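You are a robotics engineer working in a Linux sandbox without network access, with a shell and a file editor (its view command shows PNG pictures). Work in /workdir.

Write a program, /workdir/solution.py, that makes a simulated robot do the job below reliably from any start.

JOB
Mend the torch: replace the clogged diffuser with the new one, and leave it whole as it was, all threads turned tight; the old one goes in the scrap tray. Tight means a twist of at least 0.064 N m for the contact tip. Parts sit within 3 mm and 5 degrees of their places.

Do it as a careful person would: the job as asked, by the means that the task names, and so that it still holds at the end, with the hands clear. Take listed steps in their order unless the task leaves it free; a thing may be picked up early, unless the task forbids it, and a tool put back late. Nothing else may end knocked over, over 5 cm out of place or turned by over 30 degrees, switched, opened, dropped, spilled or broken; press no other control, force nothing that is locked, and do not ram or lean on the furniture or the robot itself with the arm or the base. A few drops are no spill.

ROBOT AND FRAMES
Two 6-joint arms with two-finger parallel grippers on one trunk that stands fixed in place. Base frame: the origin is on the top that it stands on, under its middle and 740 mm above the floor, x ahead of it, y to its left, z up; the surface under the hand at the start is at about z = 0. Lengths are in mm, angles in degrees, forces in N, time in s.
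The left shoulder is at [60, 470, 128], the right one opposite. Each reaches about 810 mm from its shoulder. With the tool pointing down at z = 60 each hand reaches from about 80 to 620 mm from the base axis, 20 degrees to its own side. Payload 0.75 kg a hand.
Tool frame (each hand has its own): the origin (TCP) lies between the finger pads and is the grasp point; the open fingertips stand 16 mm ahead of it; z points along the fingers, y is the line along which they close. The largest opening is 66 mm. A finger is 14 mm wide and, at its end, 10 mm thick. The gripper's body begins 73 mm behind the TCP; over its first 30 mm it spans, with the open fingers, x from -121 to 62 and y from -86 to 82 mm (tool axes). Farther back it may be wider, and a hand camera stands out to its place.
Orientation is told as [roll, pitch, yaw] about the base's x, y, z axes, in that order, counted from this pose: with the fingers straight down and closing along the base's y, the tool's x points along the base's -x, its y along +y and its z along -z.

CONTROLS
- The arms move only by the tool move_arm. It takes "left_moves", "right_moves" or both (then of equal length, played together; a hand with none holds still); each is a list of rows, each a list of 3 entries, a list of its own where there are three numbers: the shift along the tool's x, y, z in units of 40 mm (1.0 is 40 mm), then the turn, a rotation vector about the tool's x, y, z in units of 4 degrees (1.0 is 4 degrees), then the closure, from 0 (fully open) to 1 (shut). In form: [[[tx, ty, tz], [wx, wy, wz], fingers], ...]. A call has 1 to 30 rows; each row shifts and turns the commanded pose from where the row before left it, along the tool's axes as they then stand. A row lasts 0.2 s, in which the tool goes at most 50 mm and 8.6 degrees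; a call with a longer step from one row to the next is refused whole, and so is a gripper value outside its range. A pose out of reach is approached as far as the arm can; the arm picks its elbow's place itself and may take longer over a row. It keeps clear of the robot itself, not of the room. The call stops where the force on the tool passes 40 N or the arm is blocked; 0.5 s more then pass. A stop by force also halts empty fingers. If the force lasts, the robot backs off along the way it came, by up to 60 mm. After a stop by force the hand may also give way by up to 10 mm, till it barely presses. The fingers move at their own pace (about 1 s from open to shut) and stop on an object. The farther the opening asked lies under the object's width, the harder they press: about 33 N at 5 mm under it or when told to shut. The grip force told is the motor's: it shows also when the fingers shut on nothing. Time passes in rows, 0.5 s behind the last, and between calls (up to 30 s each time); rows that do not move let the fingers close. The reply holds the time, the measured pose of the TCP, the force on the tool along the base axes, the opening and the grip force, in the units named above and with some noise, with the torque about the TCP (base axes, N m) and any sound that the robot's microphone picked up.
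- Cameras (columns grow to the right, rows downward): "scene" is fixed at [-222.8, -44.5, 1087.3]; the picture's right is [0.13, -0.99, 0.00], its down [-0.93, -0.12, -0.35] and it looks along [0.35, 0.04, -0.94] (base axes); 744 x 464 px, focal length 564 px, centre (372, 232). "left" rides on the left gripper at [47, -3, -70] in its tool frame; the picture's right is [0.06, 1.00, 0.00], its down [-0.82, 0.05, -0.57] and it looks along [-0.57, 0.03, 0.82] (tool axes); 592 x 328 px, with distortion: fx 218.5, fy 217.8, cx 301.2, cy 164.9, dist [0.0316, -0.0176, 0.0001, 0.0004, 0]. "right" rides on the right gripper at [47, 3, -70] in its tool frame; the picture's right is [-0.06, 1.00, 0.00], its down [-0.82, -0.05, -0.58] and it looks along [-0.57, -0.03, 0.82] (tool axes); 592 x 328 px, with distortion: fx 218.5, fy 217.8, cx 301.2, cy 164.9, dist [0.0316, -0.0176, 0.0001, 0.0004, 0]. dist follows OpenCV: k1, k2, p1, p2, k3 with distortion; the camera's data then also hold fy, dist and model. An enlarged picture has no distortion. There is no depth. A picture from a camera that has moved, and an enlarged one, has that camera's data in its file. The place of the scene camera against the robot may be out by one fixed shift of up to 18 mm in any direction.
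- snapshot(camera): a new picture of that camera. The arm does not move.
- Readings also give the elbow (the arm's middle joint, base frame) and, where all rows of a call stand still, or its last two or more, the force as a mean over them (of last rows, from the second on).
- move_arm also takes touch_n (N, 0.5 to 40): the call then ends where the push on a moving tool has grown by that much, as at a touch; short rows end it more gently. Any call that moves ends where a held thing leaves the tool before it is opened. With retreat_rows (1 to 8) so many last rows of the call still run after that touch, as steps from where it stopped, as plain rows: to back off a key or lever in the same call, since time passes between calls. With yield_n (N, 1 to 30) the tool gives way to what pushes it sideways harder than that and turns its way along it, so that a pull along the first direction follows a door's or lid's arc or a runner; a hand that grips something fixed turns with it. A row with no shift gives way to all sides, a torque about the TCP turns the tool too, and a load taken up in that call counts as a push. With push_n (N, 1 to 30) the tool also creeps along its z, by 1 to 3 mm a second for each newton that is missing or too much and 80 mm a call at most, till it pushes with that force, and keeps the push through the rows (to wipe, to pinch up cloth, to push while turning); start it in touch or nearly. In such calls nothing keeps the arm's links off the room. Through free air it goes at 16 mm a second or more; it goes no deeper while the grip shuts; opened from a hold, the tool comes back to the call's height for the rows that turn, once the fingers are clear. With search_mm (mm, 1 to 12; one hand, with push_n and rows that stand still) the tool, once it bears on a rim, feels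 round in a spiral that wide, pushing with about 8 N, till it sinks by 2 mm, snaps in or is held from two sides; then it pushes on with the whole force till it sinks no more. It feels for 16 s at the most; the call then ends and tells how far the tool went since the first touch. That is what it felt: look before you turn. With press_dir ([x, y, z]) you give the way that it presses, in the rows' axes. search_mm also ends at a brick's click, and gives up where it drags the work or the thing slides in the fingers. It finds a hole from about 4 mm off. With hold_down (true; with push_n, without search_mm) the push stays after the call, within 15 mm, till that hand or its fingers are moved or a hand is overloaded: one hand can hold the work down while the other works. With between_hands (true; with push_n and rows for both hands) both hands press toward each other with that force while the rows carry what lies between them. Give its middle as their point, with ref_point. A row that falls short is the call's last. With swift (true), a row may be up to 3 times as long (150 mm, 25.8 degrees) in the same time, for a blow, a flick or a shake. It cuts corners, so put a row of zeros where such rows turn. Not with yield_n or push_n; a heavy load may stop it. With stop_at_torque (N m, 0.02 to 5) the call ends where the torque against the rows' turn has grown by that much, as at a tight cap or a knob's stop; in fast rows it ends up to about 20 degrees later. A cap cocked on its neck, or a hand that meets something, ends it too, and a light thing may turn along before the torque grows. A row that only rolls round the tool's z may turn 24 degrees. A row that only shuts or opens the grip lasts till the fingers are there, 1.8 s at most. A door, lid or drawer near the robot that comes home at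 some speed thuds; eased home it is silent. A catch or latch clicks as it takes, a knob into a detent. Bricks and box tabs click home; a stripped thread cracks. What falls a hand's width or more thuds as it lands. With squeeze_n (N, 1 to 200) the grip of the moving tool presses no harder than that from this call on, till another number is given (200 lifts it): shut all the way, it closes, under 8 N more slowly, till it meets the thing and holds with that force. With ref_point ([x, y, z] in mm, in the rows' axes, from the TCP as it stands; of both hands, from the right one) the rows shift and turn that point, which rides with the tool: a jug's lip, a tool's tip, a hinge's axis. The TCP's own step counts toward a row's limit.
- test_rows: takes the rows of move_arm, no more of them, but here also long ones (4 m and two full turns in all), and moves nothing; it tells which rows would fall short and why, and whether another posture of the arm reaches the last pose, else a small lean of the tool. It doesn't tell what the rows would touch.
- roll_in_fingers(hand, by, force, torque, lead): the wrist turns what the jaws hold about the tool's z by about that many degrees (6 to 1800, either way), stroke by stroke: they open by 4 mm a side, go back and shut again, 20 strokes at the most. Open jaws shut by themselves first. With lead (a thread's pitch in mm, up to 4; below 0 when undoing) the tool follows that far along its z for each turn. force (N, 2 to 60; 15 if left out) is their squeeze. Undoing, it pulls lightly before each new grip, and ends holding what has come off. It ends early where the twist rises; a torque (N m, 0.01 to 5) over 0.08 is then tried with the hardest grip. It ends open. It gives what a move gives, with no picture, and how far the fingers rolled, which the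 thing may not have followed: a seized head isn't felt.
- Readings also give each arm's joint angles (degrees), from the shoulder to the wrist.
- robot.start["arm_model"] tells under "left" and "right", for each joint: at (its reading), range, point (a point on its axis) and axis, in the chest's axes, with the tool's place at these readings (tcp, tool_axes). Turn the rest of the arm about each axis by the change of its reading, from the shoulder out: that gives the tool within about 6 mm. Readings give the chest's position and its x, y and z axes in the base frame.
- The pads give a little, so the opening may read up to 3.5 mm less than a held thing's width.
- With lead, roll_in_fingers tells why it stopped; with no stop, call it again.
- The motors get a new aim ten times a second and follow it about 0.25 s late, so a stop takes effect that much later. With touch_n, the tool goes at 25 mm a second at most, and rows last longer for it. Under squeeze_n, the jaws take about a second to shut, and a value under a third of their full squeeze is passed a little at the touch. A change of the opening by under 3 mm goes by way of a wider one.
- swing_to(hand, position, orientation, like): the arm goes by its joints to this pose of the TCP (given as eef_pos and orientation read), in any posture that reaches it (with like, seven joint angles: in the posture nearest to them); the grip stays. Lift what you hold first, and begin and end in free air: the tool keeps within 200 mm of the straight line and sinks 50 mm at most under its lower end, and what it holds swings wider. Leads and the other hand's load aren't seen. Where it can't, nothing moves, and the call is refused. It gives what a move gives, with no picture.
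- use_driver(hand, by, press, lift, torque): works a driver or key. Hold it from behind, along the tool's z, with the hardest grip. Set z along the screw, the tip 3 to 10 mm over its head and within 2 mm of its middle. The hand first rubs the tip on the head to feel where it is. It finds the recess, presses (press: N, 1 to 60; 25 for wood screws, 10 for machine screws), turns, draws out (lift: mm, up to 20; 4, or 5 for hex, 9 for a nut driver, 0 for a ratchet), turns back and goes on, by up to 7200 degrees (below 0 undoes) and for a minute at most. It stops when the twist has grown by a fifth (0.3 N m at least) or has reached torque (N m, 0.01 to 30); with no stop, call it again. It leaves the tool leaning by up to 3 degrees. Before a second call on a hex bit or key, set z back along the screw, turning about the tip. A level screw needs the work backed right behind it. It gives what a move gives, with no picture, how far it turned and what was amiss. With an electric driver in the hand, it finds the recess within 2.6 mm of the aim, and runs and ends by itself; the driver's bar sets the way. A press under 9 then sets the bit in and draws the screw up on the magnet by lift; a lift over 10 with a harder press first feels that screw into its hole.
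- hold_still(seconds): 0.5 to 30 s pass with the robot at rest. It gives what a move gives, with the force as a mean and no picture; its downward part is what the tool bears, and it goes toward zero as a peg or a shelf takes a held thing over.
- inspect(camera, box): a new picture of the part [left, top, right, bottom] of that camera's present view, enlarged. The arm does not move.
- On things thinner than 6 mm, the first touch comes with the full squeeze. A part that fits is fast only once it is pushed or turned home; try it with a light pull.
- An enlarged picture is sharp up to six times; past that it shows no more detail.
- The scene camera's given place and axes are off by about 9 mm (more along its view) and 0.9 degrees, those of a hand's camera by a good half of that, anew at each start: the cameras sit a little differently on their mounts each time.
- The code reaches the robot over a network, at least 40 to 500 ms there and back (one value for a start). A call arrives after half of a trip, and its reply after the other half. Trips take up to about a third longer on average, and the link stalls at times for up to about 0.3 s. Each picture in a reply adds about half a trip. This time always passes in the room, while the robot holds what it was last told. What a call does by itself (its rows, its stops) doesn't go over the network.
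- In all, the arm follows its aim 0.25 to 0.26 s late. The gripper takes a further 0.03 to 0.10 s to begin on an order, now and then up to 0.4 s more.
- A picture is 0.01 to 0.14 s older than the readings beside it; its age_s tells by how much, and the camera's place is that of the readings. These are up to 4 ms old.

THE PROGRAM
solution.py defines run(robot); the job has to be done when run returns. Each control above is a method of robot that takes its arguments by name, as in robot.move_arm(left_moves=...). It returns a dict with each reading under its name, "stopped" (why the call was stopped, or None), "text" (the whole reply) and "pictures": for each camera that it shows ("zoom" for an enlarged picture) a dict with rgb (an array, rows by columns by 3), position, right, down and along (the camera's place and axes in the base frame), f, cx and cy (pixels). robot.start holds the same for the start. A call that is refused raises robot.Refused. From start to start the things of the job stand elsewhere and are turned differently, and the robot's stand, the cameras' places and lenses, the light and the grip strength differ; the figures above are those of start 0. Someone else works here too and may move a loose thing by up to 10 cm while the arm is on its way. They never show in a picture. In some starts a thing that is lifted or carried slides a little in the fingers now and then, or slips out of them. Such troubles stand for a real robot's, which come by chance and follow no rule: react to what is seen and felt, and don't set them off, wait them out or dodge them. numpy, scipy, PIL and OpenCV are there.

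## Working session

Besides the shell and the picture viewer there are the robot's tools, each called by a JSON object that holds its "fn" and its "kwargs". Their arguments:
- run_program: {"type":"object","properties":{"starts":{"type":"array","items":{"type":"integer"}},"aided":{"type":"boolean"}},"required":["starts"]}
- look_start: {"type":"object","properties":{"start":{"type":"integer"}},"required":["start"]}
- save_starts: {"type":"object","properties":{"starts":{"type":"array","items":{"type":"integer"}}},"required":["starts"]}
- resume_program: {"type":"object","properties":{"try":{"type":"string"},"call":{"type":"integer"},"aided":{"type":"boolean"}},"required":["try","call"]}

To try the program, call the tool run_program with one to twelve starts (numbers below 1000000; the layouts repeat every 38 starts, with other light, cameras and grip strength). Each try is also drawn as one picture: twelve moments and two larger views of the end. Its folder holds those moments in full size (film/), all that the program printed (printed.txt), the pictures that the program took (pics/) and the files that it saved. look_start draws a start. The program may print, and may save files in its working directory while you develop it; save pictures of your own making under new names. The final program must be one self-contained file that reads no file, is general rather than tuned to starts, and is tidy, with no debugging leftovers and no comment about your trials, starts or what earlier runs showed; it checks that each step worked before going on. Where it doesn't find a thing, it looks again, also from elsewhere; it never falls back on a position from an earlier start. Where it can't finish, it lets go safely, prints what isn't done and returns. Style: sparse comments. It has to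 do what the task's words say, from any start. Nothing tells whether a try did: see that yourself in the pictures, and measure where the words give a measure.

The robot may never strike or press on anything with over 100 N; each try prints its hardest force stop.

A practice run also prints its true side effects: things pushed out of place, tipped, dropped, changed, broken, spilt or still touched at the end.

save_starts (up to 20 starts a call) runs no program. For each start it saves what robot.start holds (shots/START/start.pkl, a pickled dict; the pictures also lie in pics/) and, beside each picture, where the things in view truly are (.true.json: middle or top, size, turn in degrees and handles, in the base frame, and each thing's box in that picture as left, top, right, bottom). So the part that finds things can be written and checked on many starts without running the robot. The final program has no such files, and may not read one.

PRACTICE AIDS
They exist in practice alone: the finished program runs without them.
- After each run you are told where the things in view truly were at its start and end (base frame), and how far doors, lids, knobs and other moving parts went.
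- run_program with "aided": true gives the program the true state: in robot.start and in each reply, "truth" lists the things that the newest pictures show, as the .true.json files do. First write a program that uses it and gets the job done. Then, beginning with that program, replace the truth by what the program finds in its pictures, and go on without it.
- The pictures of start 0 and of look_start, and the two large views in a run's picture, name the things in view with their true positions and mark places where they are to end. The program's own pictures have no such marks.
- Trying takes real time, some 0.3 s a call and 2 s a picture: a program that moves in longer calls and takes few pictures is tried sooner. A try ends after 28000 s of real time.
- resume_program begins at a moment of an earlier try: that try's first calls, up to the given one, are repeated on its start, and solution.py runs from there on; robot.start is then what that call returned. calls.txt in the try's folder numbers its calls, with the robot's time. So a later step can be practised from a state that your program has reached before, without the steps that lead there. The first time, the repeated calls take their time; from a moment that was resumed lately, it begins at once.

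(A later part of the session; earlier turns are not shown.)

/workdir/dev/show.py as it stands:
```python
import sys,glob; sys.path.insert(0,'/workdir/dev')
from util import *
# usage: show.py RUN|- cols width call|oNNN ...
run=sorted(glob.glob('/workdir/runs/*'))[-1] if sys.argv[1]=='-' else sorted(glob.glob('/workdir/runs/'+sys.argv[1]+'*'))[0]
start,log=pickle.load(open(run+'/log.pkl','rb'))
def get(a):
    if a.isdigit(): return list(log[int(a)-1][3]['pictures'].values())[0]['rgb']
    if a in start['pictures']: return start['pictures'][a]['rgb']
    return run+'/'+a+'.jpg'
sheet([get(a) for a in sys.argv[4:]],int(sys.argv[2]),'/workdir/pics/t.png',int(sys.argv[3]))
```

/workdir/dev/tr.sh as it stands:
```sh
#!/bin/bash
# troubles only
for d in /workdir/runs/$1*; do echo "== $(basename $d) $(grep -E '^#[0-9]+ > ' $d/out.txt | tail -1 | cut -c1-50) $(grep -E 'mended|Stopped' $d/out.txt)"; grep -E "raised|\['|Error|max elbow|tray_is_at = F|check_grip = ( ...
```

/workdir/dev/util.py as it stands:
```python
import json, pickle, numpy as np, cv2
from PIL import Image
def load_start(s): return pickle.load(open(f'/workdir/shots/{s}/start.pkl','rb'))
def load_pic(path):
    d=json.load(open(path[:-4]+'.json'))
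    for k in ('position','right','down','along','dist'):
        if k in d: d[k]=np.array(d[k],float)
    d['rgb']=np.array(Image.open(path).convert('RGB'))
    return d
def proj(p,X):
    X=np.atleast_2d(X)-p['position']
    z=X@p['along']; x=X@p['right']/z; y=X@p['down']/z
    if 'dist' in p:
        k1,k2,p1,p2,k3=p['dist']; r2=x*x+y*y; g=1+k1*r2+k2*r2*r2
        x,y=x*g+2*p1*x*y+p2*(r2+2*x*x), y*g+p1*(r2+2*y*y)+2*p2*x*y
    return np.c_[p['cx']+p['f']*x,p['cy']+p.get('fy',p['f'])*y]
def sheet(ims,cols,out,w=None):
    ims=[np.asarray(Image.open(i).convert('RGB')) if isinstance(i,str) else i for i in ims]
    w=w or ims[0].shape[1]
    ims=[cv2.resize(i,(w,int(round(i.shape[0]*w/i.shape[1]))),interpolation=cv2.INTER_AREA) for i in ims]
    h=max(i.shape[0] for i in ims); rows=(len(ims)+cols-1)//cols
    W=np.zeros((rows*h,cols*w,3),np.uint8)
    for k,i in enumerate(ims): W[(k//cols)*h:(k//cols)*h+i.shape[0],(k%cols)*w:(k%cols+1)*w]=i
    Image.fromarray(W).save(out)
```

{"fn": "run_program", "kwargs": {"starts": [2,3,4,6,7,9,11,12,13,14,16,17], "aided": true}}

```text
start 2: the program ran to its end; ended at 759 s after 455 calls; force stops 0; side effects: none; picture: runs/026_start2/film.png
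truly, at the start (base frame, mm): new diffuser middle [94.0, -147.0, 11.0], turned 114.0 degrees; steel gas nozzle middle [145.0, -10.0, 163.0], turned -90.0 degrees; scrap tray top [165.0, -270.0, 4.0], turned -90.0 degrees; scrap tray middle [165.0, -270.0, 15.0], turned -90.0 degrees
truly, at the end (base frame, mm): new diffuser middle [145.0, -10.0, 156.0], turned 104.0 degrees; contact tip middle [145.0, -10.0, 179.0], turned -81.0 degrees; steel gas nozzle middle [145.0, -10.0, 163.0], turned -152.0 degrees; clogged diffuser middle [164.0, -272.0, 15.0], turned -1.0 degrees; scrap tray top [165.0, -270.0, 4.0], turned -90.0 degrees; scrap tray middle [165.0, -270.0, 15.0], turned -90.0 degrees; tip block middle [165.0, -140.0, 8.0], turned -90.0 degrees; leaflet middle [319.0, 38.0, 133.0], turned -94.0 degrees

start 3: the program ran to its end; ended at 637 s after 456 calls; force stops 0; side effects: none; picture: runs/026_start3/film.png
truly, at the start (base frame, mm): new diffuser middle [109.0, -104.0, 11.0], turned -127.0 degrees; steel gas nozzle middle [145.0, -10.0, 163.0], turned -90.0 degrees; scrap tray top [165.0, -270.0, 4.0], turned -90.0 degrees; scrap tray middle [165.0, -270.0, 15.0], turned -90.0 degrees; tip block middle [165.0, -140.0, 8.0], turned -90.0 degrees; leaflet middle [412.0, 10.0, 133.0], turned -98.0 degrees
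truly, at the end (base frame, mm): new diffuser middle [145.0, -10.0, 156.0], turned -135.0 degrees; contact tip middle [145.0, -10.0, 179.0], turned -81.0 degrees; steel gas nozzle middle [145.0, -10.0, 163.0], turned -82.0 degrees; clogged diffuser middle [175.0, -274.0, 15.0], turned -5.0 degrees; scrap tray top [165.0, -270.0, 4.0], turned -90.0 degrees; tip block middle [165.0, -140.0, 8.0], turned -90.0 degrees; scrap tray middle [165.0, -270.0, 15.0], turned -90.0 degrees; leaflet middle [412.0, 10.0, 133.0], turned -98.0 degrees

start 4: the program ran to its end; ended at 637 s after 400 calls; force stops 0; side effects: none; picture: runs/026_start4/film.png
truly, at the start (base frame, mm): new diffuser middle [85.0, -76.0, 11.0], turned -58.0 degrees; steel gas nozzle middle [145.0, -10.0, 163.0], turned -90.0 degrees; scrap tray top [165.0, -270.0, 4.0], turned -90.0 degrees; scrap tray middle [165.0, -270.0, 15.0], turned -90.0 degrees; tip block middle [165.0, -140.0, 8.0], turned -90.0 degrees
truly, at the end (base frame, mm): new diffuser middle [145.0, -10.0, 156.0], turned -75.0 degrees; contact tip middle [145.0, -10.0, 179.0], turned -79.0 degrees; steel gas nozzle middle [145.0, -10.0, 163.0], turned -90.0 degrees; scrap tray middle [164.0, -266.0, 15.0], turned -91.0 degrees; tip block middle [165.0, -140.0, 8.0], turned -90.0 degrees

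start 6: the program ran to its end; ended at 736 s after 449 calls; force stops 0; side effects: none; picture: runs/026_start6/film.png
truly, at the start (base frame, mm): new diffuser middle [47.0, -165.0, 11.0], turned -135.0 degrees; steel gas nozzle middle [145.0, -10.0, 163.0], turned -90.0 degrees; scrap tray top [165.0, -270.0, 4.0], turned -90.0 degrees; scrap tray middle [165.0, -270.0, 15.0], turned -90.0 degrees; tip block middle [165.0, -140.0, 8.0], turned -90.0 degrees
truly, at the end (base frame, mm): new diffuser middle [145.0, -10.0, 156.0], turned -128.0 degrees; contact tip middle [145.0, -10.0, 179.0], turned -81.0 degrees; steel gas nozzle middle [145.0, -10.0, 163.0], turned -151.0 degrees; clogged diffuser middle [175.0, -262.0, 15.0], turned 29.0 degrees; scrap tray top [165.0, -269.0, 4.0], turned -90.0 degrees; scrap tray middle [165.0, -269.0, 15.0], turned -90.0 degrees; tip block middle [165.0, -140.0, 8.0], turned -90.0 degrees; leaflet middle [387.0, 91.0, 133.0], turned -93.0 degrees

start 7: the program ran to its end; ended at 720 s after 449 calls; force stops 0; side effects: none; picture: runs/026_start7/film.png
truly, at the start (base frame, mm): new diffuser middle [156.0, 76.0, 11.0], turned 148.0 degrees; steel gas nozzle middle [105.0, -40.0, 163.0], turned 90.0 degrees; scrap tray top [85.0, 220.0, 4.0], turned 90.0 degrees; scrap tray middle [85.0, 220.0, 15.0], turned 90.0 degrees; tip block middle [85.0, 90.0, 8.0], turned 90.0 degrees
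truly, at the end (base frame, mm): new diffuser middle [105.0, -40.0, 156.0], turned 88.0 degrees; contact tip middle [105.0, -40.0, 179.0], turned -159.0 degrees; steel gas nozzle middle [105.0, -39.0, 163.0], turned 92.0 degrees; clogged diffuser middle [87.0, 222.0, 15.0], turned 15.0 degrees; scrap tray top [85.0, 220.0, 4.0], turned 90.0 degrees; scrap tray middle [85.0, 220.0, 15.0], turned 90.0 degrees; tip block middle [85.0, 90.0, 8.0], turned 90.0 degrees; leaflet middle [-197.0, -21.0, 133.0], turned 82.0 degrees

start 9: the program ran to its end; ended at 430 s after 324 calls; force stops 1, the hardest at 47 N; side effects: none; picture: runs/026_start9/film.png
truly, at the start (base frame, mm): new diffuser middle [25.0, -229.0, 11.0], turned 125.0 degrees; steel gas nozzle middle [145.0, -10.0, 163.0], turned -90.0 degrees; scrap tray top [165.0, -270.0, 4.0], turned -90.0 degrees; scrap tray middle [165.0, -270.0, 15.0], turned -90.0 degrees; tip block middle [165.0, -140.0, 8.0], turned -90.0 degrees
truly, at the end (base frame, mm): new diffuser middle [25.0, -229.0, 11.0], turned 125.0 degrees; contact tip middle [187.0, 241.0, 20.0], turned -119.0 degrees; steel gas nozzle middle [11.0, 135.0, 38.0], turned -78.0 degrees; clogged diffuser middle [180.0, -267.0, 15.0], turned 41.0 degrees; scrap tray top [165.0, -270.0, 4.0], turned -90.0 degrees; leaflet middle [367.0, 51.0, 133.0], turned -94.0 degrees; scrap tray middle [165.0, -270.0, 15.0], turned -90.0 degrees; tip block middle [165.0, -140.0, 8.0], turned -90.0 degrees

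start 11: the program ran to its end; ended at 699 s after 446 calls; force stops 0; side effects: none; picture: runs/026_start11/film.png
truly, at the start (base frame, mm): new diffuser middle [246.0, -34.0, 11.0], turned -146.0 degrees; contact tip middle [105.0, -40.0, 179.0], turned 90.0 degrees; steel gas nozzle middle [105.0, -40.0, 163.0], turned 90.0 degrees; scrap tray top [205.0, 162.0, 4.0], turned 75.0 degrees; tip block middle [85.0, 90.0, 8.0], turned 90.0 degrees
truly, at the end (base frame, mm): contact tip middle [105.0, -40.0, 179.0], turned -157.0 degrees; steel gas nozzle middle [105.0, -39.0, 163.0], turned 93.0 degrees; clogged diffuser middle [202.0, 163.0, 15.0], turned 133.0 degrees; scrap tray top [205.0, 162.0, 4.0], turned 75.0 degrees; tip block middle [85.0, 90.0, 8.0], turned 90.0 degrees; leaflet middle [-208.0, -98.0, 133.0], turned 105.0 degrees; scrap tray middle [205.0, 162.0, 15.0], turned 75.0 degrees

start 12: the program ran to its end; ended at 559 s after 419 calls; force stops 0; side effects: none; picture: runs/026_start12/film.png
truly, at the start (base frame, mm): new diffuser middle [49.0, -88.0, 11.0], turned -75.0 degrees; steel gas nozzle middle [145.0, -10.0, 163.0], turned -90.0 degrees; scrap tray top [165.0, -270.0, 4.0], turned -90.0 degrees; scrap tray middle [165.0, -270.0, 15.0], turned -90.0 degrees; tip block middle [165.0, -140.0, 8.0], turned -90.0 degrees
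truly, at the end (base frame, mm): new diffuser middle [145.0, -10.0, 156.0], turned -117.0 degrees; contact tip middle [145.0, -10.0, 179.0], turned -81.0 degrees; steel gas nozzle middle [145.0, -10.0, 163.0], turned -90.0 degrees; clogged diffuser middle [167.0, -273.0, 15.0], turned -3.0 degrees; scrap tray top [165.0, -270.0, 4.0], turned -90.0 degrees; scrap tray middle [165.0, -270.0, 15.0], turned -90.0 degrees; leaflet middle [434.0, 110.0, 133.0], turned -107.0 degrees; tip block middle [165.0, -140.0, 8.0], turned -90.0 degrees

start 13: the program ran to its end; ended at 642 s after 454 calls; force stops 0; side effects: none; picture: runs/026_start13/film.png
truly, at the start (base frame, mm): new diffuser middle [106.0, -137.0, 11.0], turned 40.0 degrees; contact tip middle [145.0, -10.0, 179.0], turned -90.0 degrees; steel gas nozzle middle [145.0, -10.0, 163.0], turned -90.0 degrees; scrap tray top [165.0, -270.0, 4.0], turned -90.0 degrees; scrap tray middle [165.0, -270.0, 15.0], turned -90.0 degrees; tip block middle [165.0, -140.0, 8.0], turned -90.0 degrees
truly, at the end (base frame, mm): new diffuser middle [145.0, -10.0, 156.0], turned -52.0 degrees; contact tip middle [145.0, -10.0, 179.0], turned -82.0 degrees; steel gas nozzle middle [145.0, -11.0, 163.0], turned -91.0 degrees; scrap tray middle [165.0, -270.0, 15.0], turned -90.0 degrees; tip block middle [165.0, -140.0, 8.0], turned -90.0 degrees; leaflet middle [396.0, 8.0, 133.0], turned -94.0 degrees

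start 14: the program ran to its end; ended at 933 s after 608 calls; force stops 0; side effects: none; picture: runs/026_start14/film.png
truly, at the start (base frame, mm): new diffuser middle [139.0, 12.0, 11.0], turned -25.0 degrees; steel gas nozzle middle [55.0, 10.0, 163.0], turned 90.0 degrees; scrap tray top [35.0, 270.0, 4.0], turned 90.0 degrees; scrap tray middle [35.0, 270.0, 15.0], turned 90.0 degrees
truly, at the end (base frame, mm): new diffuser middle [55.0, 10.0, 156.0], turned -35.0 degrees; contact tip middle [55.0, 10.0, 179.0], turned 110.0 degrees; steel gas nozzle middle [56.0, 10.0, 163.0], turned 128.0 degrees; clogged diffuser middle [33.0, 268.0, 15.0], turned -176.0 degrees; scrap tray top [35.0, 270.0, 4.0], turned 90.0 degrees; scrap tray middle [35.0, 270.0, 15.0], turned 90.0 degrees; tip block middle [35.0, 140.0, 8.0], turned 90.0 degrees

start 16: the program ran to its end; ended at 606 s after 413 calls; force stops 0; side effects: none; picture: runs/026_start16/film.png
truly, at the start (base frame, mm): new diffuser middle [135.0, 42.0, 11.0], turned 131.0 degrees; steel gas nozzle middle [55.0, -40.0, 163.0], turned 90.0 degrees; scrap tray top [35.0, 220.0, 4.0], turned 90.0 degrees; scrap tray middle [35.0, 220.0, 15.0], turned 90.0 degrees; tip block middle [35.0, 90.0, 8.0], turned 90.0 degrees
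truly, at the end (base frame, mm): new diffuser middle [55.0, -40.0, 156.0], turned 159.0 degrees; contact tip middle [55.0, -40.0, 179.0], turned -171.0 degrees; steel gas nozzle middle [55.0, -39.0, 163.0], turned 70.0 degrees; clogged diffuser middle [37.0, 223.0, 15.0], turned 5.0 degrees; scrap tray top [35.0, 220.0, 4.0], turned 90.0 degrees; scrap tray middle [35.0, 220.0, 15.0], turned 90.0 degrees; tip block middle [35.0, 90.0, 8.0], turned 90.0 degrees

start 17: the program ran to its end; ended at 569 s after 407 calls; force stops 0; side effects: none; picture: runs/026_start17/film.png
truly, at the start (base frame, mm): new diffuser middle [29.0, -205.0, 11.0], turned 69.0 degrees; steel gas nozzle middle [145.0, -10.0, 163.0], turned -90.0 degrees; scrap tray top [165.0, -270.0, 4.0], turned -90.0 degrees; scrap tray middle [165.0, -270.0, 15.0], turned -90.0 degrees; tip block middle [165.0, -140.0, 8.0], turned -90.0 degrees; leaflet middle [400.0, 3.0, 133.0], turned -85.0 degrees
truly, at the end (base frame, mm): new diffuser middle [145.0, -10.0, 156.0], turned 52.0 degrees; contact tip middle [145.0, -10.0, 179.0], turned -81.0 degrees; steel gas nozzle middle [145.0, -11.0, 163.0], turned -151.0 degrees; clogged diffuser middle [165.0, -271.0, 15.0], turned 14.0 degrees; scrap tray top [165.0, -270.0, 4.0], turned -90.0 degrees; scrap tray middle [165.0, -270.0, 15.0], turned -90.0 degrees; tip block middle [165.0, -140.0, 8.0], turned -90.0 degrees; leaflet middle [400.0, 3.0, 133.0], turned -85.0 degrees
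```

```bash
cd /workdir; W=210 N=16 dev/tr.sh 026
```

```text
== 026_start11 #387 > slip_on(r,nozzle,18.00) t=620 The torch is mended.
max elbow [491.0, 488.8] final {'new': ([105.0, -40.0, 156.0], 0), 'con': ([105.0, -40.0, 179.0], 0), 'ste': ([105.0, -39.0, 163.0], 2), 'clo': ([202.0, 163.0, 15.0], 0)}
== 026_start12 #357 > slip_on(l,nozzle,18.00) t=488 The torch is mended.
max elbow [488.2, 498.8] final {'new': ([145.0, -10.0, 156.0], 0), 'ste': ([145.0, -10.0, 163.0], 0), 'con': ([145.0, -10.0, 179.0], 0), 'clo': ([167.0, -273.0, 15.0], 0)}
== 026_start13 #384 > slip_on(l,nozzle,18.00) t=560 The torch is mended.
#407 ['left hand out of reach, approached as far as the arm can: row 17 (row 17: joint 5 at its end (1 is at the shou']
max elbow [488.2, 500.3] final {'new': ([145.0, -10.0, 156.0], 0), 'con': ([145.0, -10.0, 179.0], 0), 'ste': ([145.0, -11.0, 163.0], 2), 'clo': ([169.0, -267.0, 15.0], 0)}
== 026_start14 #533 > slip_on(r,nozzle,18.00) t=826 The torch is mended.
max elbow [523.3, 490.5] final {'new': ([55.0, 10.0, 156.0], 0), 'ste': ([56.0, 10.0, 163.0], 1), 'con': ([55.0, 10.0, 179.0], 0), 'clo': ([33.0, 268.0, 15.0], 0)}
== 026_start16 #352 > slip_on(r,nozzle,18.00) t=534 The torch is mended.
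max elbow [492.8, 488.4] final {'new': ([55.0, -40.0, 156.0], 0), 'ste': ([55.0, -39.0, 163.0], 1), 'con': ([55.0, -40.0, 179.0], 0), 'clo': ([37.0, 223.0, 15.0], 0)}
== 026_start17 #343 > slip_on(l,nozzle,18.00) t=496 The torch is mended.
max elbow [486.7, 500.3] final {'new': ([145.0, -10.0, 156.0], 0), 'ste': ([145.0, -11.0, 163.0], 2), 'con': ([145.0, -10.0, 179.0], 0), 'clo': ([165.0, -271.0, 15.0], 0)}
== 026_start2 #382 > slip_on(l,nozzle,18.00) t=653 The torch is mended.
#208 pick raised Lost('the new diffuser was lost')
#208 slip_on raised Lost('the new diffuser was lost')
#406 ['left hand out of reach, approached as far as the arm can: row 15 (row 15: joint 5 at its end (1 is at the shou']
max elbow [489.3, 496.8] final {'new': ([145.0, -10.0, 156.0], 0), 'ste': ([145.0, -10.0, 163.0], 0), 'con': ([145.0, -10.0, 179.0], 0), 'clo': ([164.0, -272.0, 15.0], 0)}
== 026_start3 #380 > slip_on(l,nozzle,18.00) t=551 The torch is mended.
#203 pick raised Lost('the new diffuser was lost')
#203 slip_on raised Lost('the new diffuser was lost')
#401 ['left hand out of reach, approached as far as the arm can: row 15 (row 15: the arm is stretched; short by 4.0 m']
max elbow [487.0, 495.7] final {'new': ([145.0, -10.0, 156.0], 0), 'ste': ([145.0, -10.0, 163.0], 0), 'con': ([145.0, -10.0, 179.0], 0), 'clo': ([175.0, -274.0, 15.0], 0)}
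== 026_start4 #341 > slip_on(l,nozzle,18.00) t=555 The torch is mended.
#62 ['left hand out of reach, approached as far as the arm can: row 15 (row 15: joint 5 at its end (1 is at the shou']
max elbow [493.4, 501.4] final {'new': ([145.0, -10.0, 156.0], 0), 'ste': ([145.0, -10.0, 163.0], 0), 'con': ([145.0, -10.0, 179.0], 0), 'clo': ([163.0, -264.0, 15.0], 0)}
== 026_start6 #378 > slip_on(l,nozzle,18.00) t=635 The torch is mended.
#189 check_grip = 11.95 |  m0.75/63 grip [-11.9   0.1  17.9] [35.4 -0.1]
max elbow [486.8, 517.2] final {'new': ([145.0, -10.0, 156.0], 0), 'ste': ([145.0, -10.0, 163.0], 0), 'con': ([145.0, -10.0, 179.0], 0), 'clo': ([175.0, -262.0, 15.0], 0)}
== 026_start7 #381 > slip_on(r,nozzle,18.00) t=628 The torch is mended.
max elbow [491.8, 486.3] final {'new': ([105.0, -40.0, 156.0], 0), 'ste': ([105.0, -39.0, 163.0], 2), 'con': ([105.0, -40.0, 179.0], 0), 'clo': ([87.0, 222.0, 15.0], 0)}
== 026_start9 #303 > let_go() t=398 Stopped because there is no room to pick up the new diffuser. Not done: new diffuser on, contact tip in and tight, nozzle on, hands clear.
#190 check_grip = 11.74 |  m0.73/63 grip [-10.6   0.2  16.7] [35.1  0.1]
#273 ['the right upper arm leant on something, up to 12 N']
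#275 ['the right upper arm leant on something, up to 18 N']
#277 ['the right upper arm leant on something, up to 27 N']
#281 ['the right upper arm leant on something, up to 30 N']
#282 ['right hand out of reach, approached as far as the arm can: row 9 (row 9: joint 4 at its end (1 is at the shoul']
#283 ['right hand out of reach, approached as far as the arm can: row 3 (row 3: joint 4 at its end (1 is at the shoul']
#284 ['right hand out of reach, approached as far as the arm can: row 2 (row 2: joint 4 at its end (1 is at the shoul']
#285 ['right hand out of reach, approached as far as the arm can: row 2 (row 2: joint 4 at its end (1 is at the shoul']
#286 ['right hand out of reach, approached as far as the arm can: row 2 (row 2: joint 4 at its end (1 is at the shoul']
#287 ['right hand out of reach, approached as far as the arm can: row 2 (row 2: joint 4 at its end (1 is at the shoul']
#288 ['right hand out of reach, approached as far as the arm can: row 3 (row 3: joint 4 at its end (1 is at the shoul']
#289 ['right hand out of reach, approached as far as the arm can: row 3 (row 3: joint 4 at its end (1 is at the shoul']
#290 pick raised Lost('the new diffuser was lost')
#290 slip_on raised Lost('the new diffuser was lost')
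#293 ['stops so far: 1, the hardest at 47 N', 'stopped in row 4 (right hand): the force on the tool passed its limit at 47 N (the readings are from after the']
```

```bash
cd /workdir && cat > dev/v.sh <<'EOF'
#!/bin/bash
# v.sh RUN FROM TO : trace lines between call numbers
f=$(ls -d /workdir/runs/$1* | head -1)/out.txt
awk -v a=$2 -v b=$3 '{ if (match($0, /#[0-9]+/)) { n = substr($0, RSTART+1, RLENGTH-1) + 0; on = (n >= a && n <= b) } if (on) print }' $f | grep -v -E "${X:-^$}" | sed -E "s/ (${H:-zzz})\[[^ ]*//g" | cut -c1-${W:-220}
EOF
chmod +x dev/v.sh; H='ste|con' dev/v.sh 026_start9 178 324 | head -90
```

```text
  #180 sight = True | r [153.1  -7.4 166.2] yaw 79 tilt [-0.   0.1] sup 1.9 tz 0.02 w 37.9 m0.95/313 new[25,-229,11]/0 clo[145,-10,156]/0
  #181 grip = None | r [152.9  -7.4 166. ] yaw 79 tilt [-0.   0.1] sup 2.4 tz 0.01 w 16.5 foot [152.8  -7.7 145. ] 
  #183 check_grip = 2.67 |  m0.83/60 new[25,-229,11]/0 clo[145,-10,201]/0 grip [-0.9 -0.  23.3] [-0.9  0. ]
  #184 check_grip = 0.04 |  m0.80/60 new[25,-229,11]/0 clo[145,-10,201]/0 grip [-0.9 -0.  23.4] [-1.  0.]
  #184 route = ([153.2  -7.3 250.7]@79,[ 177.6 -270.4   87.3]@-150) |  
  #188 tray_is_at = True | r [ 177.8 -269.9   91.3] yaw -150 tilt [-0.8 -1.9] sup 0.3 tz -0.01 w 16.5 foot [ 176.7 -271.1   68. ] 
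  #188 > set_down(r,[ 176.4 -271.     4. ],3.66) t=276
    #188 route = ([ 177.6 -270.4   72.3]@-150) |  
    #190 check_grip = 11.74 |  m0.73/63 new[25,-229,11]/0 clo[170,-273,67]/1 grip [-10.6   0.2  16.7] [35.1  0.1]
    #191 ["right hand out of reach, approached as far as the arm can: row 8 (row 8: the arm would meet the robot's body; "]
    #192 ["right hand out of reach, approached as far as the arm can: row 2 (row 2: the arm would meet the robot's body; "]
    #193 ["right hand out of reach, approached as far as the arm can: row 2 (row 2: the arm would meet the robot's body; "]
    #194 ["right hand out of reach, approached as far as the arm can: row 2 (row 2: the arm would meet the robot's body; "]
    #195 ["right hand out of reach, approached as far as the arm can: row 2 (row 2: the arm would meet the robot's body; "]
    #196 ["right hand out of reach, approached as far as the arm can: row 2 (row 2: the arm would meet the robot's body; "]
    #197 ["right hand out of reach, approached as far as the arm can: row 2 (row 2: the arm would meet the robot's body; "]
    #198 ["right hand out of reach, approached as far as the arm can: row 2 (row 2: the arm would meet the robot's body; "]
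    #199 ["right hand out of reach, approached as far as the arm can: row 2 (row 2: the arm would meet the robot's body; "]
    #200 ["right hand out of reach, approached as far as the arm can: row 2 (row 2: the arm would meet the robot's body; "]
    #201 ["right hand out of reach, approached as far as the arm can: row 2 (row 2: the arm would meet the robot's body; "]
      #202 ["right hand out of reach, approached as far as the arm can: row 1 (row 1: the arm would meet the robot's body; "]
      #203 ["right hand out of reach, approached as far as the arm can: row 1 (row 1: the arm would meet the robot's body; "]
      #204 ["right hand out of reach, approached as far as the arm can: row 1 (row 1: the arm would meet the robot's body; "]
      #205 ["right hand out of reach, approached as far as the arm can: row 1 (row 1: the arm would meet the robot's body; "]
      #206 ["right hand out of reach, approached as far as the arm can: row 1 (row 1: the arm would meet the robot's body; "]
      #207 ["right hand out of reach, approached as far as the arm can: row 1 (row 1: the arm would meet the robot's body; "]
      #208 ["right hand out of reach, approached as far as the arm can: row 1 (row 1: the arm would meet the robot's body; "]
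      #209 ["right hand out of reach, approached as far as the arm can: row 1 (row 1: the arm would meet the robot's body; "]
      #210 ["right hand out of reach, approached as far as the arm can: row 1 (row 1: the arm would meet the robot's body; "]
      #211 ["right hand out of reach, approached as far as the arm can: row 1 (row 1: the arm would meet the robot's body; "]
      #212 ["right hand out of reach, approached as far as the arm can: row 1 (row 1: the arm would meet the robot's body; "]
      #213 ["right hand out of reach, approached as far as the arm can: row 1 (row 1: the arm would meet the robot's body; "]
      #214 ["right hand out of reach, approached as far as the arm can: row 1 (row 1: the arm would meet the robot's body; "]
      #215 ["right hand out of reach, approached as far as the arm can: row 1 (row 1: the arm would meet the robot's body; "]
      #216 ["right hand out of reach, approached as far as the arm can: row 1 (row 1: the arm would meet the robot's body; "]
      #217 ["right hand out of reach, approached as far as the arm can: row 1 (row 1: the arm would meet the robot's body; "]
      #218 ["right hand out of reach, approached as far as the arm can: row 1 (row 1: the arm would meet the robot's body; "]
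      #219 ["right hand out of reach, approached as far as the arm can: row 1 (row 1: the arm would meet the robot's body; "]
      #220 ["right hand out of reach, approached as far as the arm can: row 1 (row 1: the arm would meet the robot's body; "]
      #221 ["right hand out of reach, approached as far as the arm can: row 1 (row 1: the arm would meet the robot's body; "]
      #222 ["right hand out of reach, approached as far as the arm can: row 1 (row 1: the arm would meet the robot's body; "]
      #223 ["right hand out of reach, approached as far as the arm can: row 1 (row 1: the arm would meet the robot's body; "]
      #224 ["right hand out of reach, approached as far as the arm can: row 1 (row 1: the arm would meet the robot's body; "]
      #225 ["right hand out of reach, approached as far as the arm can: row 1 (row 1: the arm would meet the robot's body; "]
      #226 ["right hand out of reach, approached as far as the arm can: row 1 (row 1: the arm would meet the robot's body; "]
      #227 ["right hand out of reach, approached as far as the arm can: row 1 (row 1: the arm would meet the robot's body; "]
      #228 ["right hand out of reach, approached as far as the arm can: row 1 (row 1: the arm would meet the robot's body; "]
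      #229 ["right hand out of reach, approached as far as the arm can: row 1 (row 1: the arm would meet the robot's body; "]
      #230 ["right hand out of reach, approached as far as the arm can: row 1 (row 1: the arm would meet the robot's body; "]
      #231 ["right hand out of reach, approached as far as the arm can: row 1 (row 1: the arm would meet the robot's body; "]
      #232 ["right hand out of reach, approached as far as the arm can: row 1 (row 1: the arm would meet the robot's body; "]
      #233 ["right hand out of reach, approached as far as the arm can: row 1 (row 1: the arm would meet the robot's body; "]
      #234 ["right hand out of reach, approached as far as the arm can: row 1 (row 1: the arm would meet the robot's body; "]
      #235 ["right hand out of reach, approached as far as the arm can: row 1 (row 1: the arm would meet the robot's body; "]
      #236 ["right hand out of reach, approached as far as the arm can: row 1 (row 1: the arm would meet the robot's body; "]
      #237 ["right hand out of reach, approached as far as the arm can: row 1 (row 1: the arm would meet the robot's body; "]
      #238 ["right hand out of reach, approached as far as the arm can: row 1 (row 1: the arm would meet the robot's body; "]
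      #239 ["right hand out of reach, approached as far as the arm can: row 1 (row 1: the arm would meet the robot's body; "]
      #240 ["right hand out of reach, approached as far as the arm can: row 1 (row 1: the arm would meet the robot's body; "]
      #241 ["right hand out of reach, approached as far as the arm can: row 1 (row 1: the arm would meet the robot's body; "]
      #242 ["right hand out of reach, approached as far as the arm can: row 1 (row 1: the arm would meet the robot's body; "]
      #243 ["right hand out of reach, approached as far as the arm can: row 1 (row 1: the arm would meet the robot's body; "]
      #244 ["right hand out of reach, approached as far as the arm can: row 1 (row 1: the arm would meet the robot's body; "]
      #245 ["right hand out of reach, approached as far as the arm can: row 1 (row 1: the arm would meet the robot's body; "]
      #246 ["right hand out of reach, approached as far as the arm can: row 1 (row 1: the arm would meet the robot's body; "]
      #247 ["right hand out of reach, approached as far as the arm can: row 1 (row 1: the arm would meet the robot's body; "]
      #248 ["right hand out of reach, approached as far as the arm can: row 1 (row 1: the arm would meet the robot's body; "]
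      #249 ["right hand out of reach, approached as far as the arm can: row 1 (row 1: the arm would meet the robot's body; "]
      #250 ["right hand out of reach, approached as far as the arm can: row 1 (row 1: the arm would meet the robot's body; "]
      #251 ["right hand out of reach, approached as far as the arm can: row 1 (row 1: the arm would meet the robot's body; "]
      #252 ["right hand out of reach, approached as far as the arm can: row 1 (row 1: the arm would meet the robot's body; "]
      #253 ["right hand out of reach, approached as far as the arm can: row 1 (row 1: the arm would meet the robot's body; "]
      #254 ["right hand out of reach, approached as far as the arm can: row 1 (row 1: the arm would meet the robot's body; "]
      #255 ["right hand out of reach, approached as far as the arm can: row 1 (row 1: the arm would meet the robot's body; "]
      #256 ["right hand out of reach, approached as far as the arm can: row 1 (row 1: the arm would meet the robot's body; "]
      #257 ["right hand out of reach, approached as far as the arm can: row 1 (row 1: the arm would meet the robot's body; "]
      #258 ["right hand out of reach, approached as far as the arm can: row 1 (row 1: the arm would meet the robot's body; "]
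      #259 ["right hand out of reach, approached as far as the arm can: row 1 (row 1: the arm would meet the robot's body; "]
      #260 ["right hand out of reach, approached as far as the arm can: row 1 (row 1: the arm would meet the robot's body; "]
      #261 ["right hand out of reach, approached as far as the arm can: row 1 (row 1: the arm would meet the robot's body; "]
      #262 ["right hand out of reach, approached as far as the arm can: row 1 (row 1: the arm would meet the robot's body; "]
      #263 ["right hand out of reach, approached as far as the arm can: row 1 (row 1: the arm would meet the robot's body; "]
      #264 ["right hand out of reach, approached as far as the arm can: row 1 (row 1: the arm would meet the robot's body; "]
      #265 ["right hand out of reach, approached as far as the arm can: row 1 (row 1: the arm would meet the robot's body; "]
      #266 ["right hand out of reach, approached as far as the arm can: row 1 (row 1: the arm would meet the robot's body; "]
      #267 ["right hand out of reach, approached as far as the arm can: row 1 (row 1: the arm would meet the robot's body; "]
      #268 ["right hand out of reach, approached as far as the arm can: row 1 (row 1: the arm would meet the robot's body; "]
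      #269 ["right hand out of reach, approached as far as the arm can: row 1 (row 1: the arm would meet the robot's body; "]
      #270 ["right hand out of reach, approached as far as the arm can: row 1 (row 1: the arm would meet the robot's body; "]
      #271 ["right hand out of reach, approached as far as the arm can: row 1 (row 1: the arm would meet the robot's body; "]
```

View /workdir/runs/026_start9/film.png

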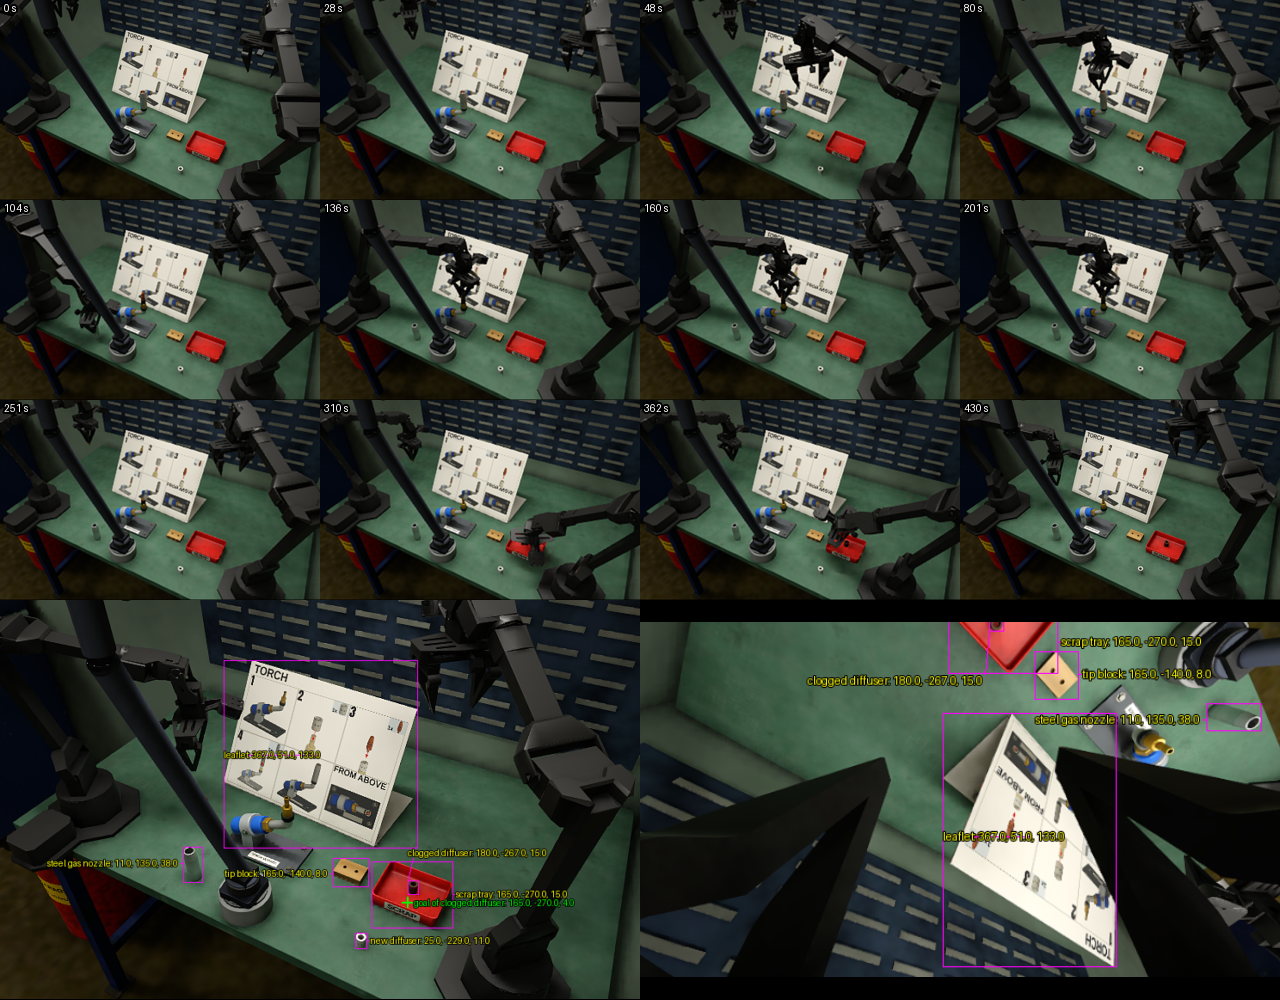

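```bash
cd /workdir && X='out of reach' H='ste|con' dev/v.sh 026_start9 271 324 | head -40; python3 - <<'EOF'
import pickle
s,log=pickle.load(open('/workdir/runs/026_start9/log.pkl','rb'))
for i in (191,192,200,271,272,273,274,275,276,277,281,282,290,293):
    r=log[i-1][3]
    if 'right_eef_pos' in r: print(i,r['right_eef_pos'],r['right_orientation'],r['right_elbow'],r['right_joint angles'])
print(log[191][3]['text'][-420:])
print(log[272][3]['text'][-300:])
EOF
python3 dev/show.py 026_start9 3 420 o184 o190 o183
```

```text
    #271 lower = 21.00 | r [ 176.  -271.3   44.3] yaw -150 tilt [20.8 12.1] sup -0.1 tz 0.02 w 16.5 foot [ 173.8 -272.7   24.8] 
    #271 note(clogged diffuser,[ 176.  -271.5    4. ]@0) = None |  
    #273 ['the right upper arm leant on something, up to 12 N']
    #274 spot = [ 186.9 -264.4    4. ]@0 | r [ 146.6 -288.1   70.1] yaw -150 tilt [21.3 11.9] sup -1.5 tz 0.10 w 37.8 m0.98/85 new[25,-229,11]/0 clo[180,-267,15]/0
    #274 note(clogged diffuser,[ 186.9 -264.4    4. ]@0) = None |  
#274 > slip_on(r,new diffuser,5.00) t=347
  #274 grasp = (([  34.9 -226.5    0. ]@0,[  34.9 -226.5   21. ]@96),30.00) |  
  #274 > pick(r,new diffuser,[  34.9 -226.5    0. ]@0,[  34.9 -226.5   21. ]@96) t=347
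    #275 ['the right upper arm leant on something, up to 18 N']
    #275 route = ([  34.9 -226.5   87. ]@96) |  
    #277 ['the right upper arm leant on something, up to 27 N']
    #278 spot = [  30.1 -226.4    0. ]@0 | r [ 114.6 -268.5   60.2] yaw 175 tilt [16.8 20.7] sup -1.7 tz -0.07 w 37.8 m0.87/86 new[25,-229,11]/0 clo[180,-267,15]/0
    #281 ['the right upper arm leant on something, up to 30 N']
    #290 spot = None | r [229.6 -87.7 106.5] yaw 76 tilt [20.2 45.7] sup 1.4 tz 0.08 w 37.8 
  #290 pick raised Lost('the new diffuser was lost')
#290 slip_on raised Lost('the new diffuser was lost')
#290 > search(r,new diffuser,[  34.9 -226.5    0. ]) t=373
  #290 note(new diffuser,None) = None |  
  #292 route = ([ 120. -225.  312.]@80/12) |  
  #293 ['stops so far: 1, the hardest at 47 N', 'stopped in row 4 (right hand): the force on the tool passed its limit at 47 N (the readings are from after the']
#293 search raised Failed('the right arm was stopped: stopped in row 4 (right hand): the force on the tool passed its limit at 47 N (the readings are from after the stop); the commanded pose is now the measured one')
#294 ['stops so far: 1, the hardest at 47 N']
#294 > search(r,new diffuser,[179.3 -75.3 131.3]) t=382
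  #294 note(new diffuser,None) = None |  
  #295 ['stops so far: 1, the hardest at 47 N']
  #296 ['stops so far: 1, the hardest at 47 N']
  #296 route = ([ 159.  -142.3  230. ]@73) |  
  #297 ['stops so far: 1, the hardest at 47 N']
  #298 ['stops so far: 1, the hardest at 47 N']
  #298 > find(r,new diffuser,[179.3 -75.3 131.3]) t=391
    #299 strays = ([ 401.2 -152.3   10. ],[ 192.4 -201.4   10. ],[ 159.9 -128.8   10. ],[160.6 453.6  10. ],[468.4 618.5  10. ],[188.3 105.9  10. ]) |  
    #300 spot = [ 176.3 -114.5    9. ]@-90/90 | r [ 157.3 -144.4  231.3] yaw 73 tilt [-0.   0.1] sup -0.2 tz -0.01 w 65.6 m0.68/87 new[25,-229,11]/0
    #300 note(new diffuser,[ 176.3 -114.5    9. ]@-90/90) = None |  
#300 > slip_on(r,new diffuser,5.00) t=391
  #300 grasp = (([ 176.3 -114.5    9. ]@-90/90,[ 155.3 -114.7   17. ]@0/45),-11.59) |  
  #300 grasp = (([ 176.3 -114.5    9. ]@-90/90,[ 165.3 -114.6   17. ]@0),-14.64) |  
#300 slip_on raised Failed('there is no room to pick up the new diffuser')
#301 ['stops so far: 1, the hardest at 47 N']
#301 > slip_on(r,new diffuser,5.00) t=395
  #301 grasp = (([ 176.3 -114.5    9. ]@-90/90,[ 155.3 -114.7   17. ]@0/45),-11.59) |  
191 [168.2, -277.1, 42.9] [-0.6, 23.9, -151.2] [42.5, -532.3, 426.5] [75.9, -23.6, 0.0, 155.7, -30.8, 34.6, -109.4]
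192 [168.3, -277.3, 42.8] [-0.5, 23.9, -151.2] [46.1, -534.1, 427.4] [76.0, -23.6, 0.0, 155.8, -30.9, 34.6, -109.4]
200 [168.0, -277.5, 42.6] [-0.6, 24.0, -151.2] [46.1, -534.1, 427.4] [76.0, -23.7, 0.0, 155.9, -31.0, 34.5, -109.2]
271 [167.4, -277.0, 42.8] [-0.7, 24.1, -151.0] [42.5, -535.2, 429.3] [76.1, -23.8, 0.0, 156.0, -31.1, 34.3, -109.2]
272 [167.2, -277.5, 42.8] [-0.4, 24.1, -150.6] [42.5, -535.2, 429.3] [76.3, -23.8, 0.0, 156.0, -31.2, 34.5, -109.4]
273 [137.5, -293.9, 67.2] [-0.2, 24.1, -150.7] [53.2, -587.1, 411.7] [87.1, -33.8, 0.0, 156.2, -27.8, 47.5, -105.1]
275 [137.5, -294.0, 67.3] [-0.1, 24.0, -150.7] [53.2, -587.1, 411.7] [87.1, -33.8, 0.0, 156.2, -27.8, 47.6, -105.1]
276 [108.4, -274.5, 57.8] [-23.9, 12.9, 168.0] [67.1, -589.7, 409.4] [93.9, -34.2, 0.0, 159.6, -30.0, 38.0, -55.7]
277 [107.0, -274.2, 57.7] [-23.9, 12.9, 168.5] [68.1, -588.1, 410.4] [94.3, -34.2, 0.0, 159.6, -30.0, 38.0, -55.7]
281 [175.7, -226.8, 78.1] [-30.5, -21.0, 97.0] [52.3, -529.7, 429.4] [82.4, -22.9, 0.0, 151.9, -49.1, 33.1, 29.1]
282 [230.3, -118.5, 101.0] [-33.3, -49.9, 103.9] [72.3, -449.2, 431.2] [64.8, -6.8, 0.0, 145.3, -175.1, 15.9, 151.3]
293 [201.9, -23.9, 96.5] [-32.7, -56.0, 103.7] [82.4, -376.8, 416.9] [76.2, 7.4, 0.0, 131.8, -155.8, 22.5, 142.3]
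p_force: 32.6
right_joint angles: [76.0, -23.6, 0.0, 155.8, -30.9, 34.6, -109.4]
right_elbow: [46.1, -534.1, 427.4]
right hand out of reach, approached as far as the arm can: row 2 (row 2: the arm would meet the robot's body; short by 3.0 mm and 3.0 degrees)
right joints allow a turn about the tool's z of: [280.0, 0.0]
chest position: [-0.1, -0.1, 128.2]
chest axes: [[1.0, 0.0, 0.0], [0.0, 1.0, 0.0], [0.0, 0.0, 1.0]]
es: [87.1, -33.8, 0.0, 156.2, -27.8, 47.5, -105.1]
right_elbow: [53.2, -587.1, 411.7]
right joints allow a turn about the tool's z of: [280.0, -70.0]
the right upper arm leant on something, up to 12 N
chest position: [-0.1, -0.1, 128.2]
chest axes: [[1.0, 0.0, 0.0], [0.0, 1.0, 0.0], [0.0, 0.0, 1.0]]
```

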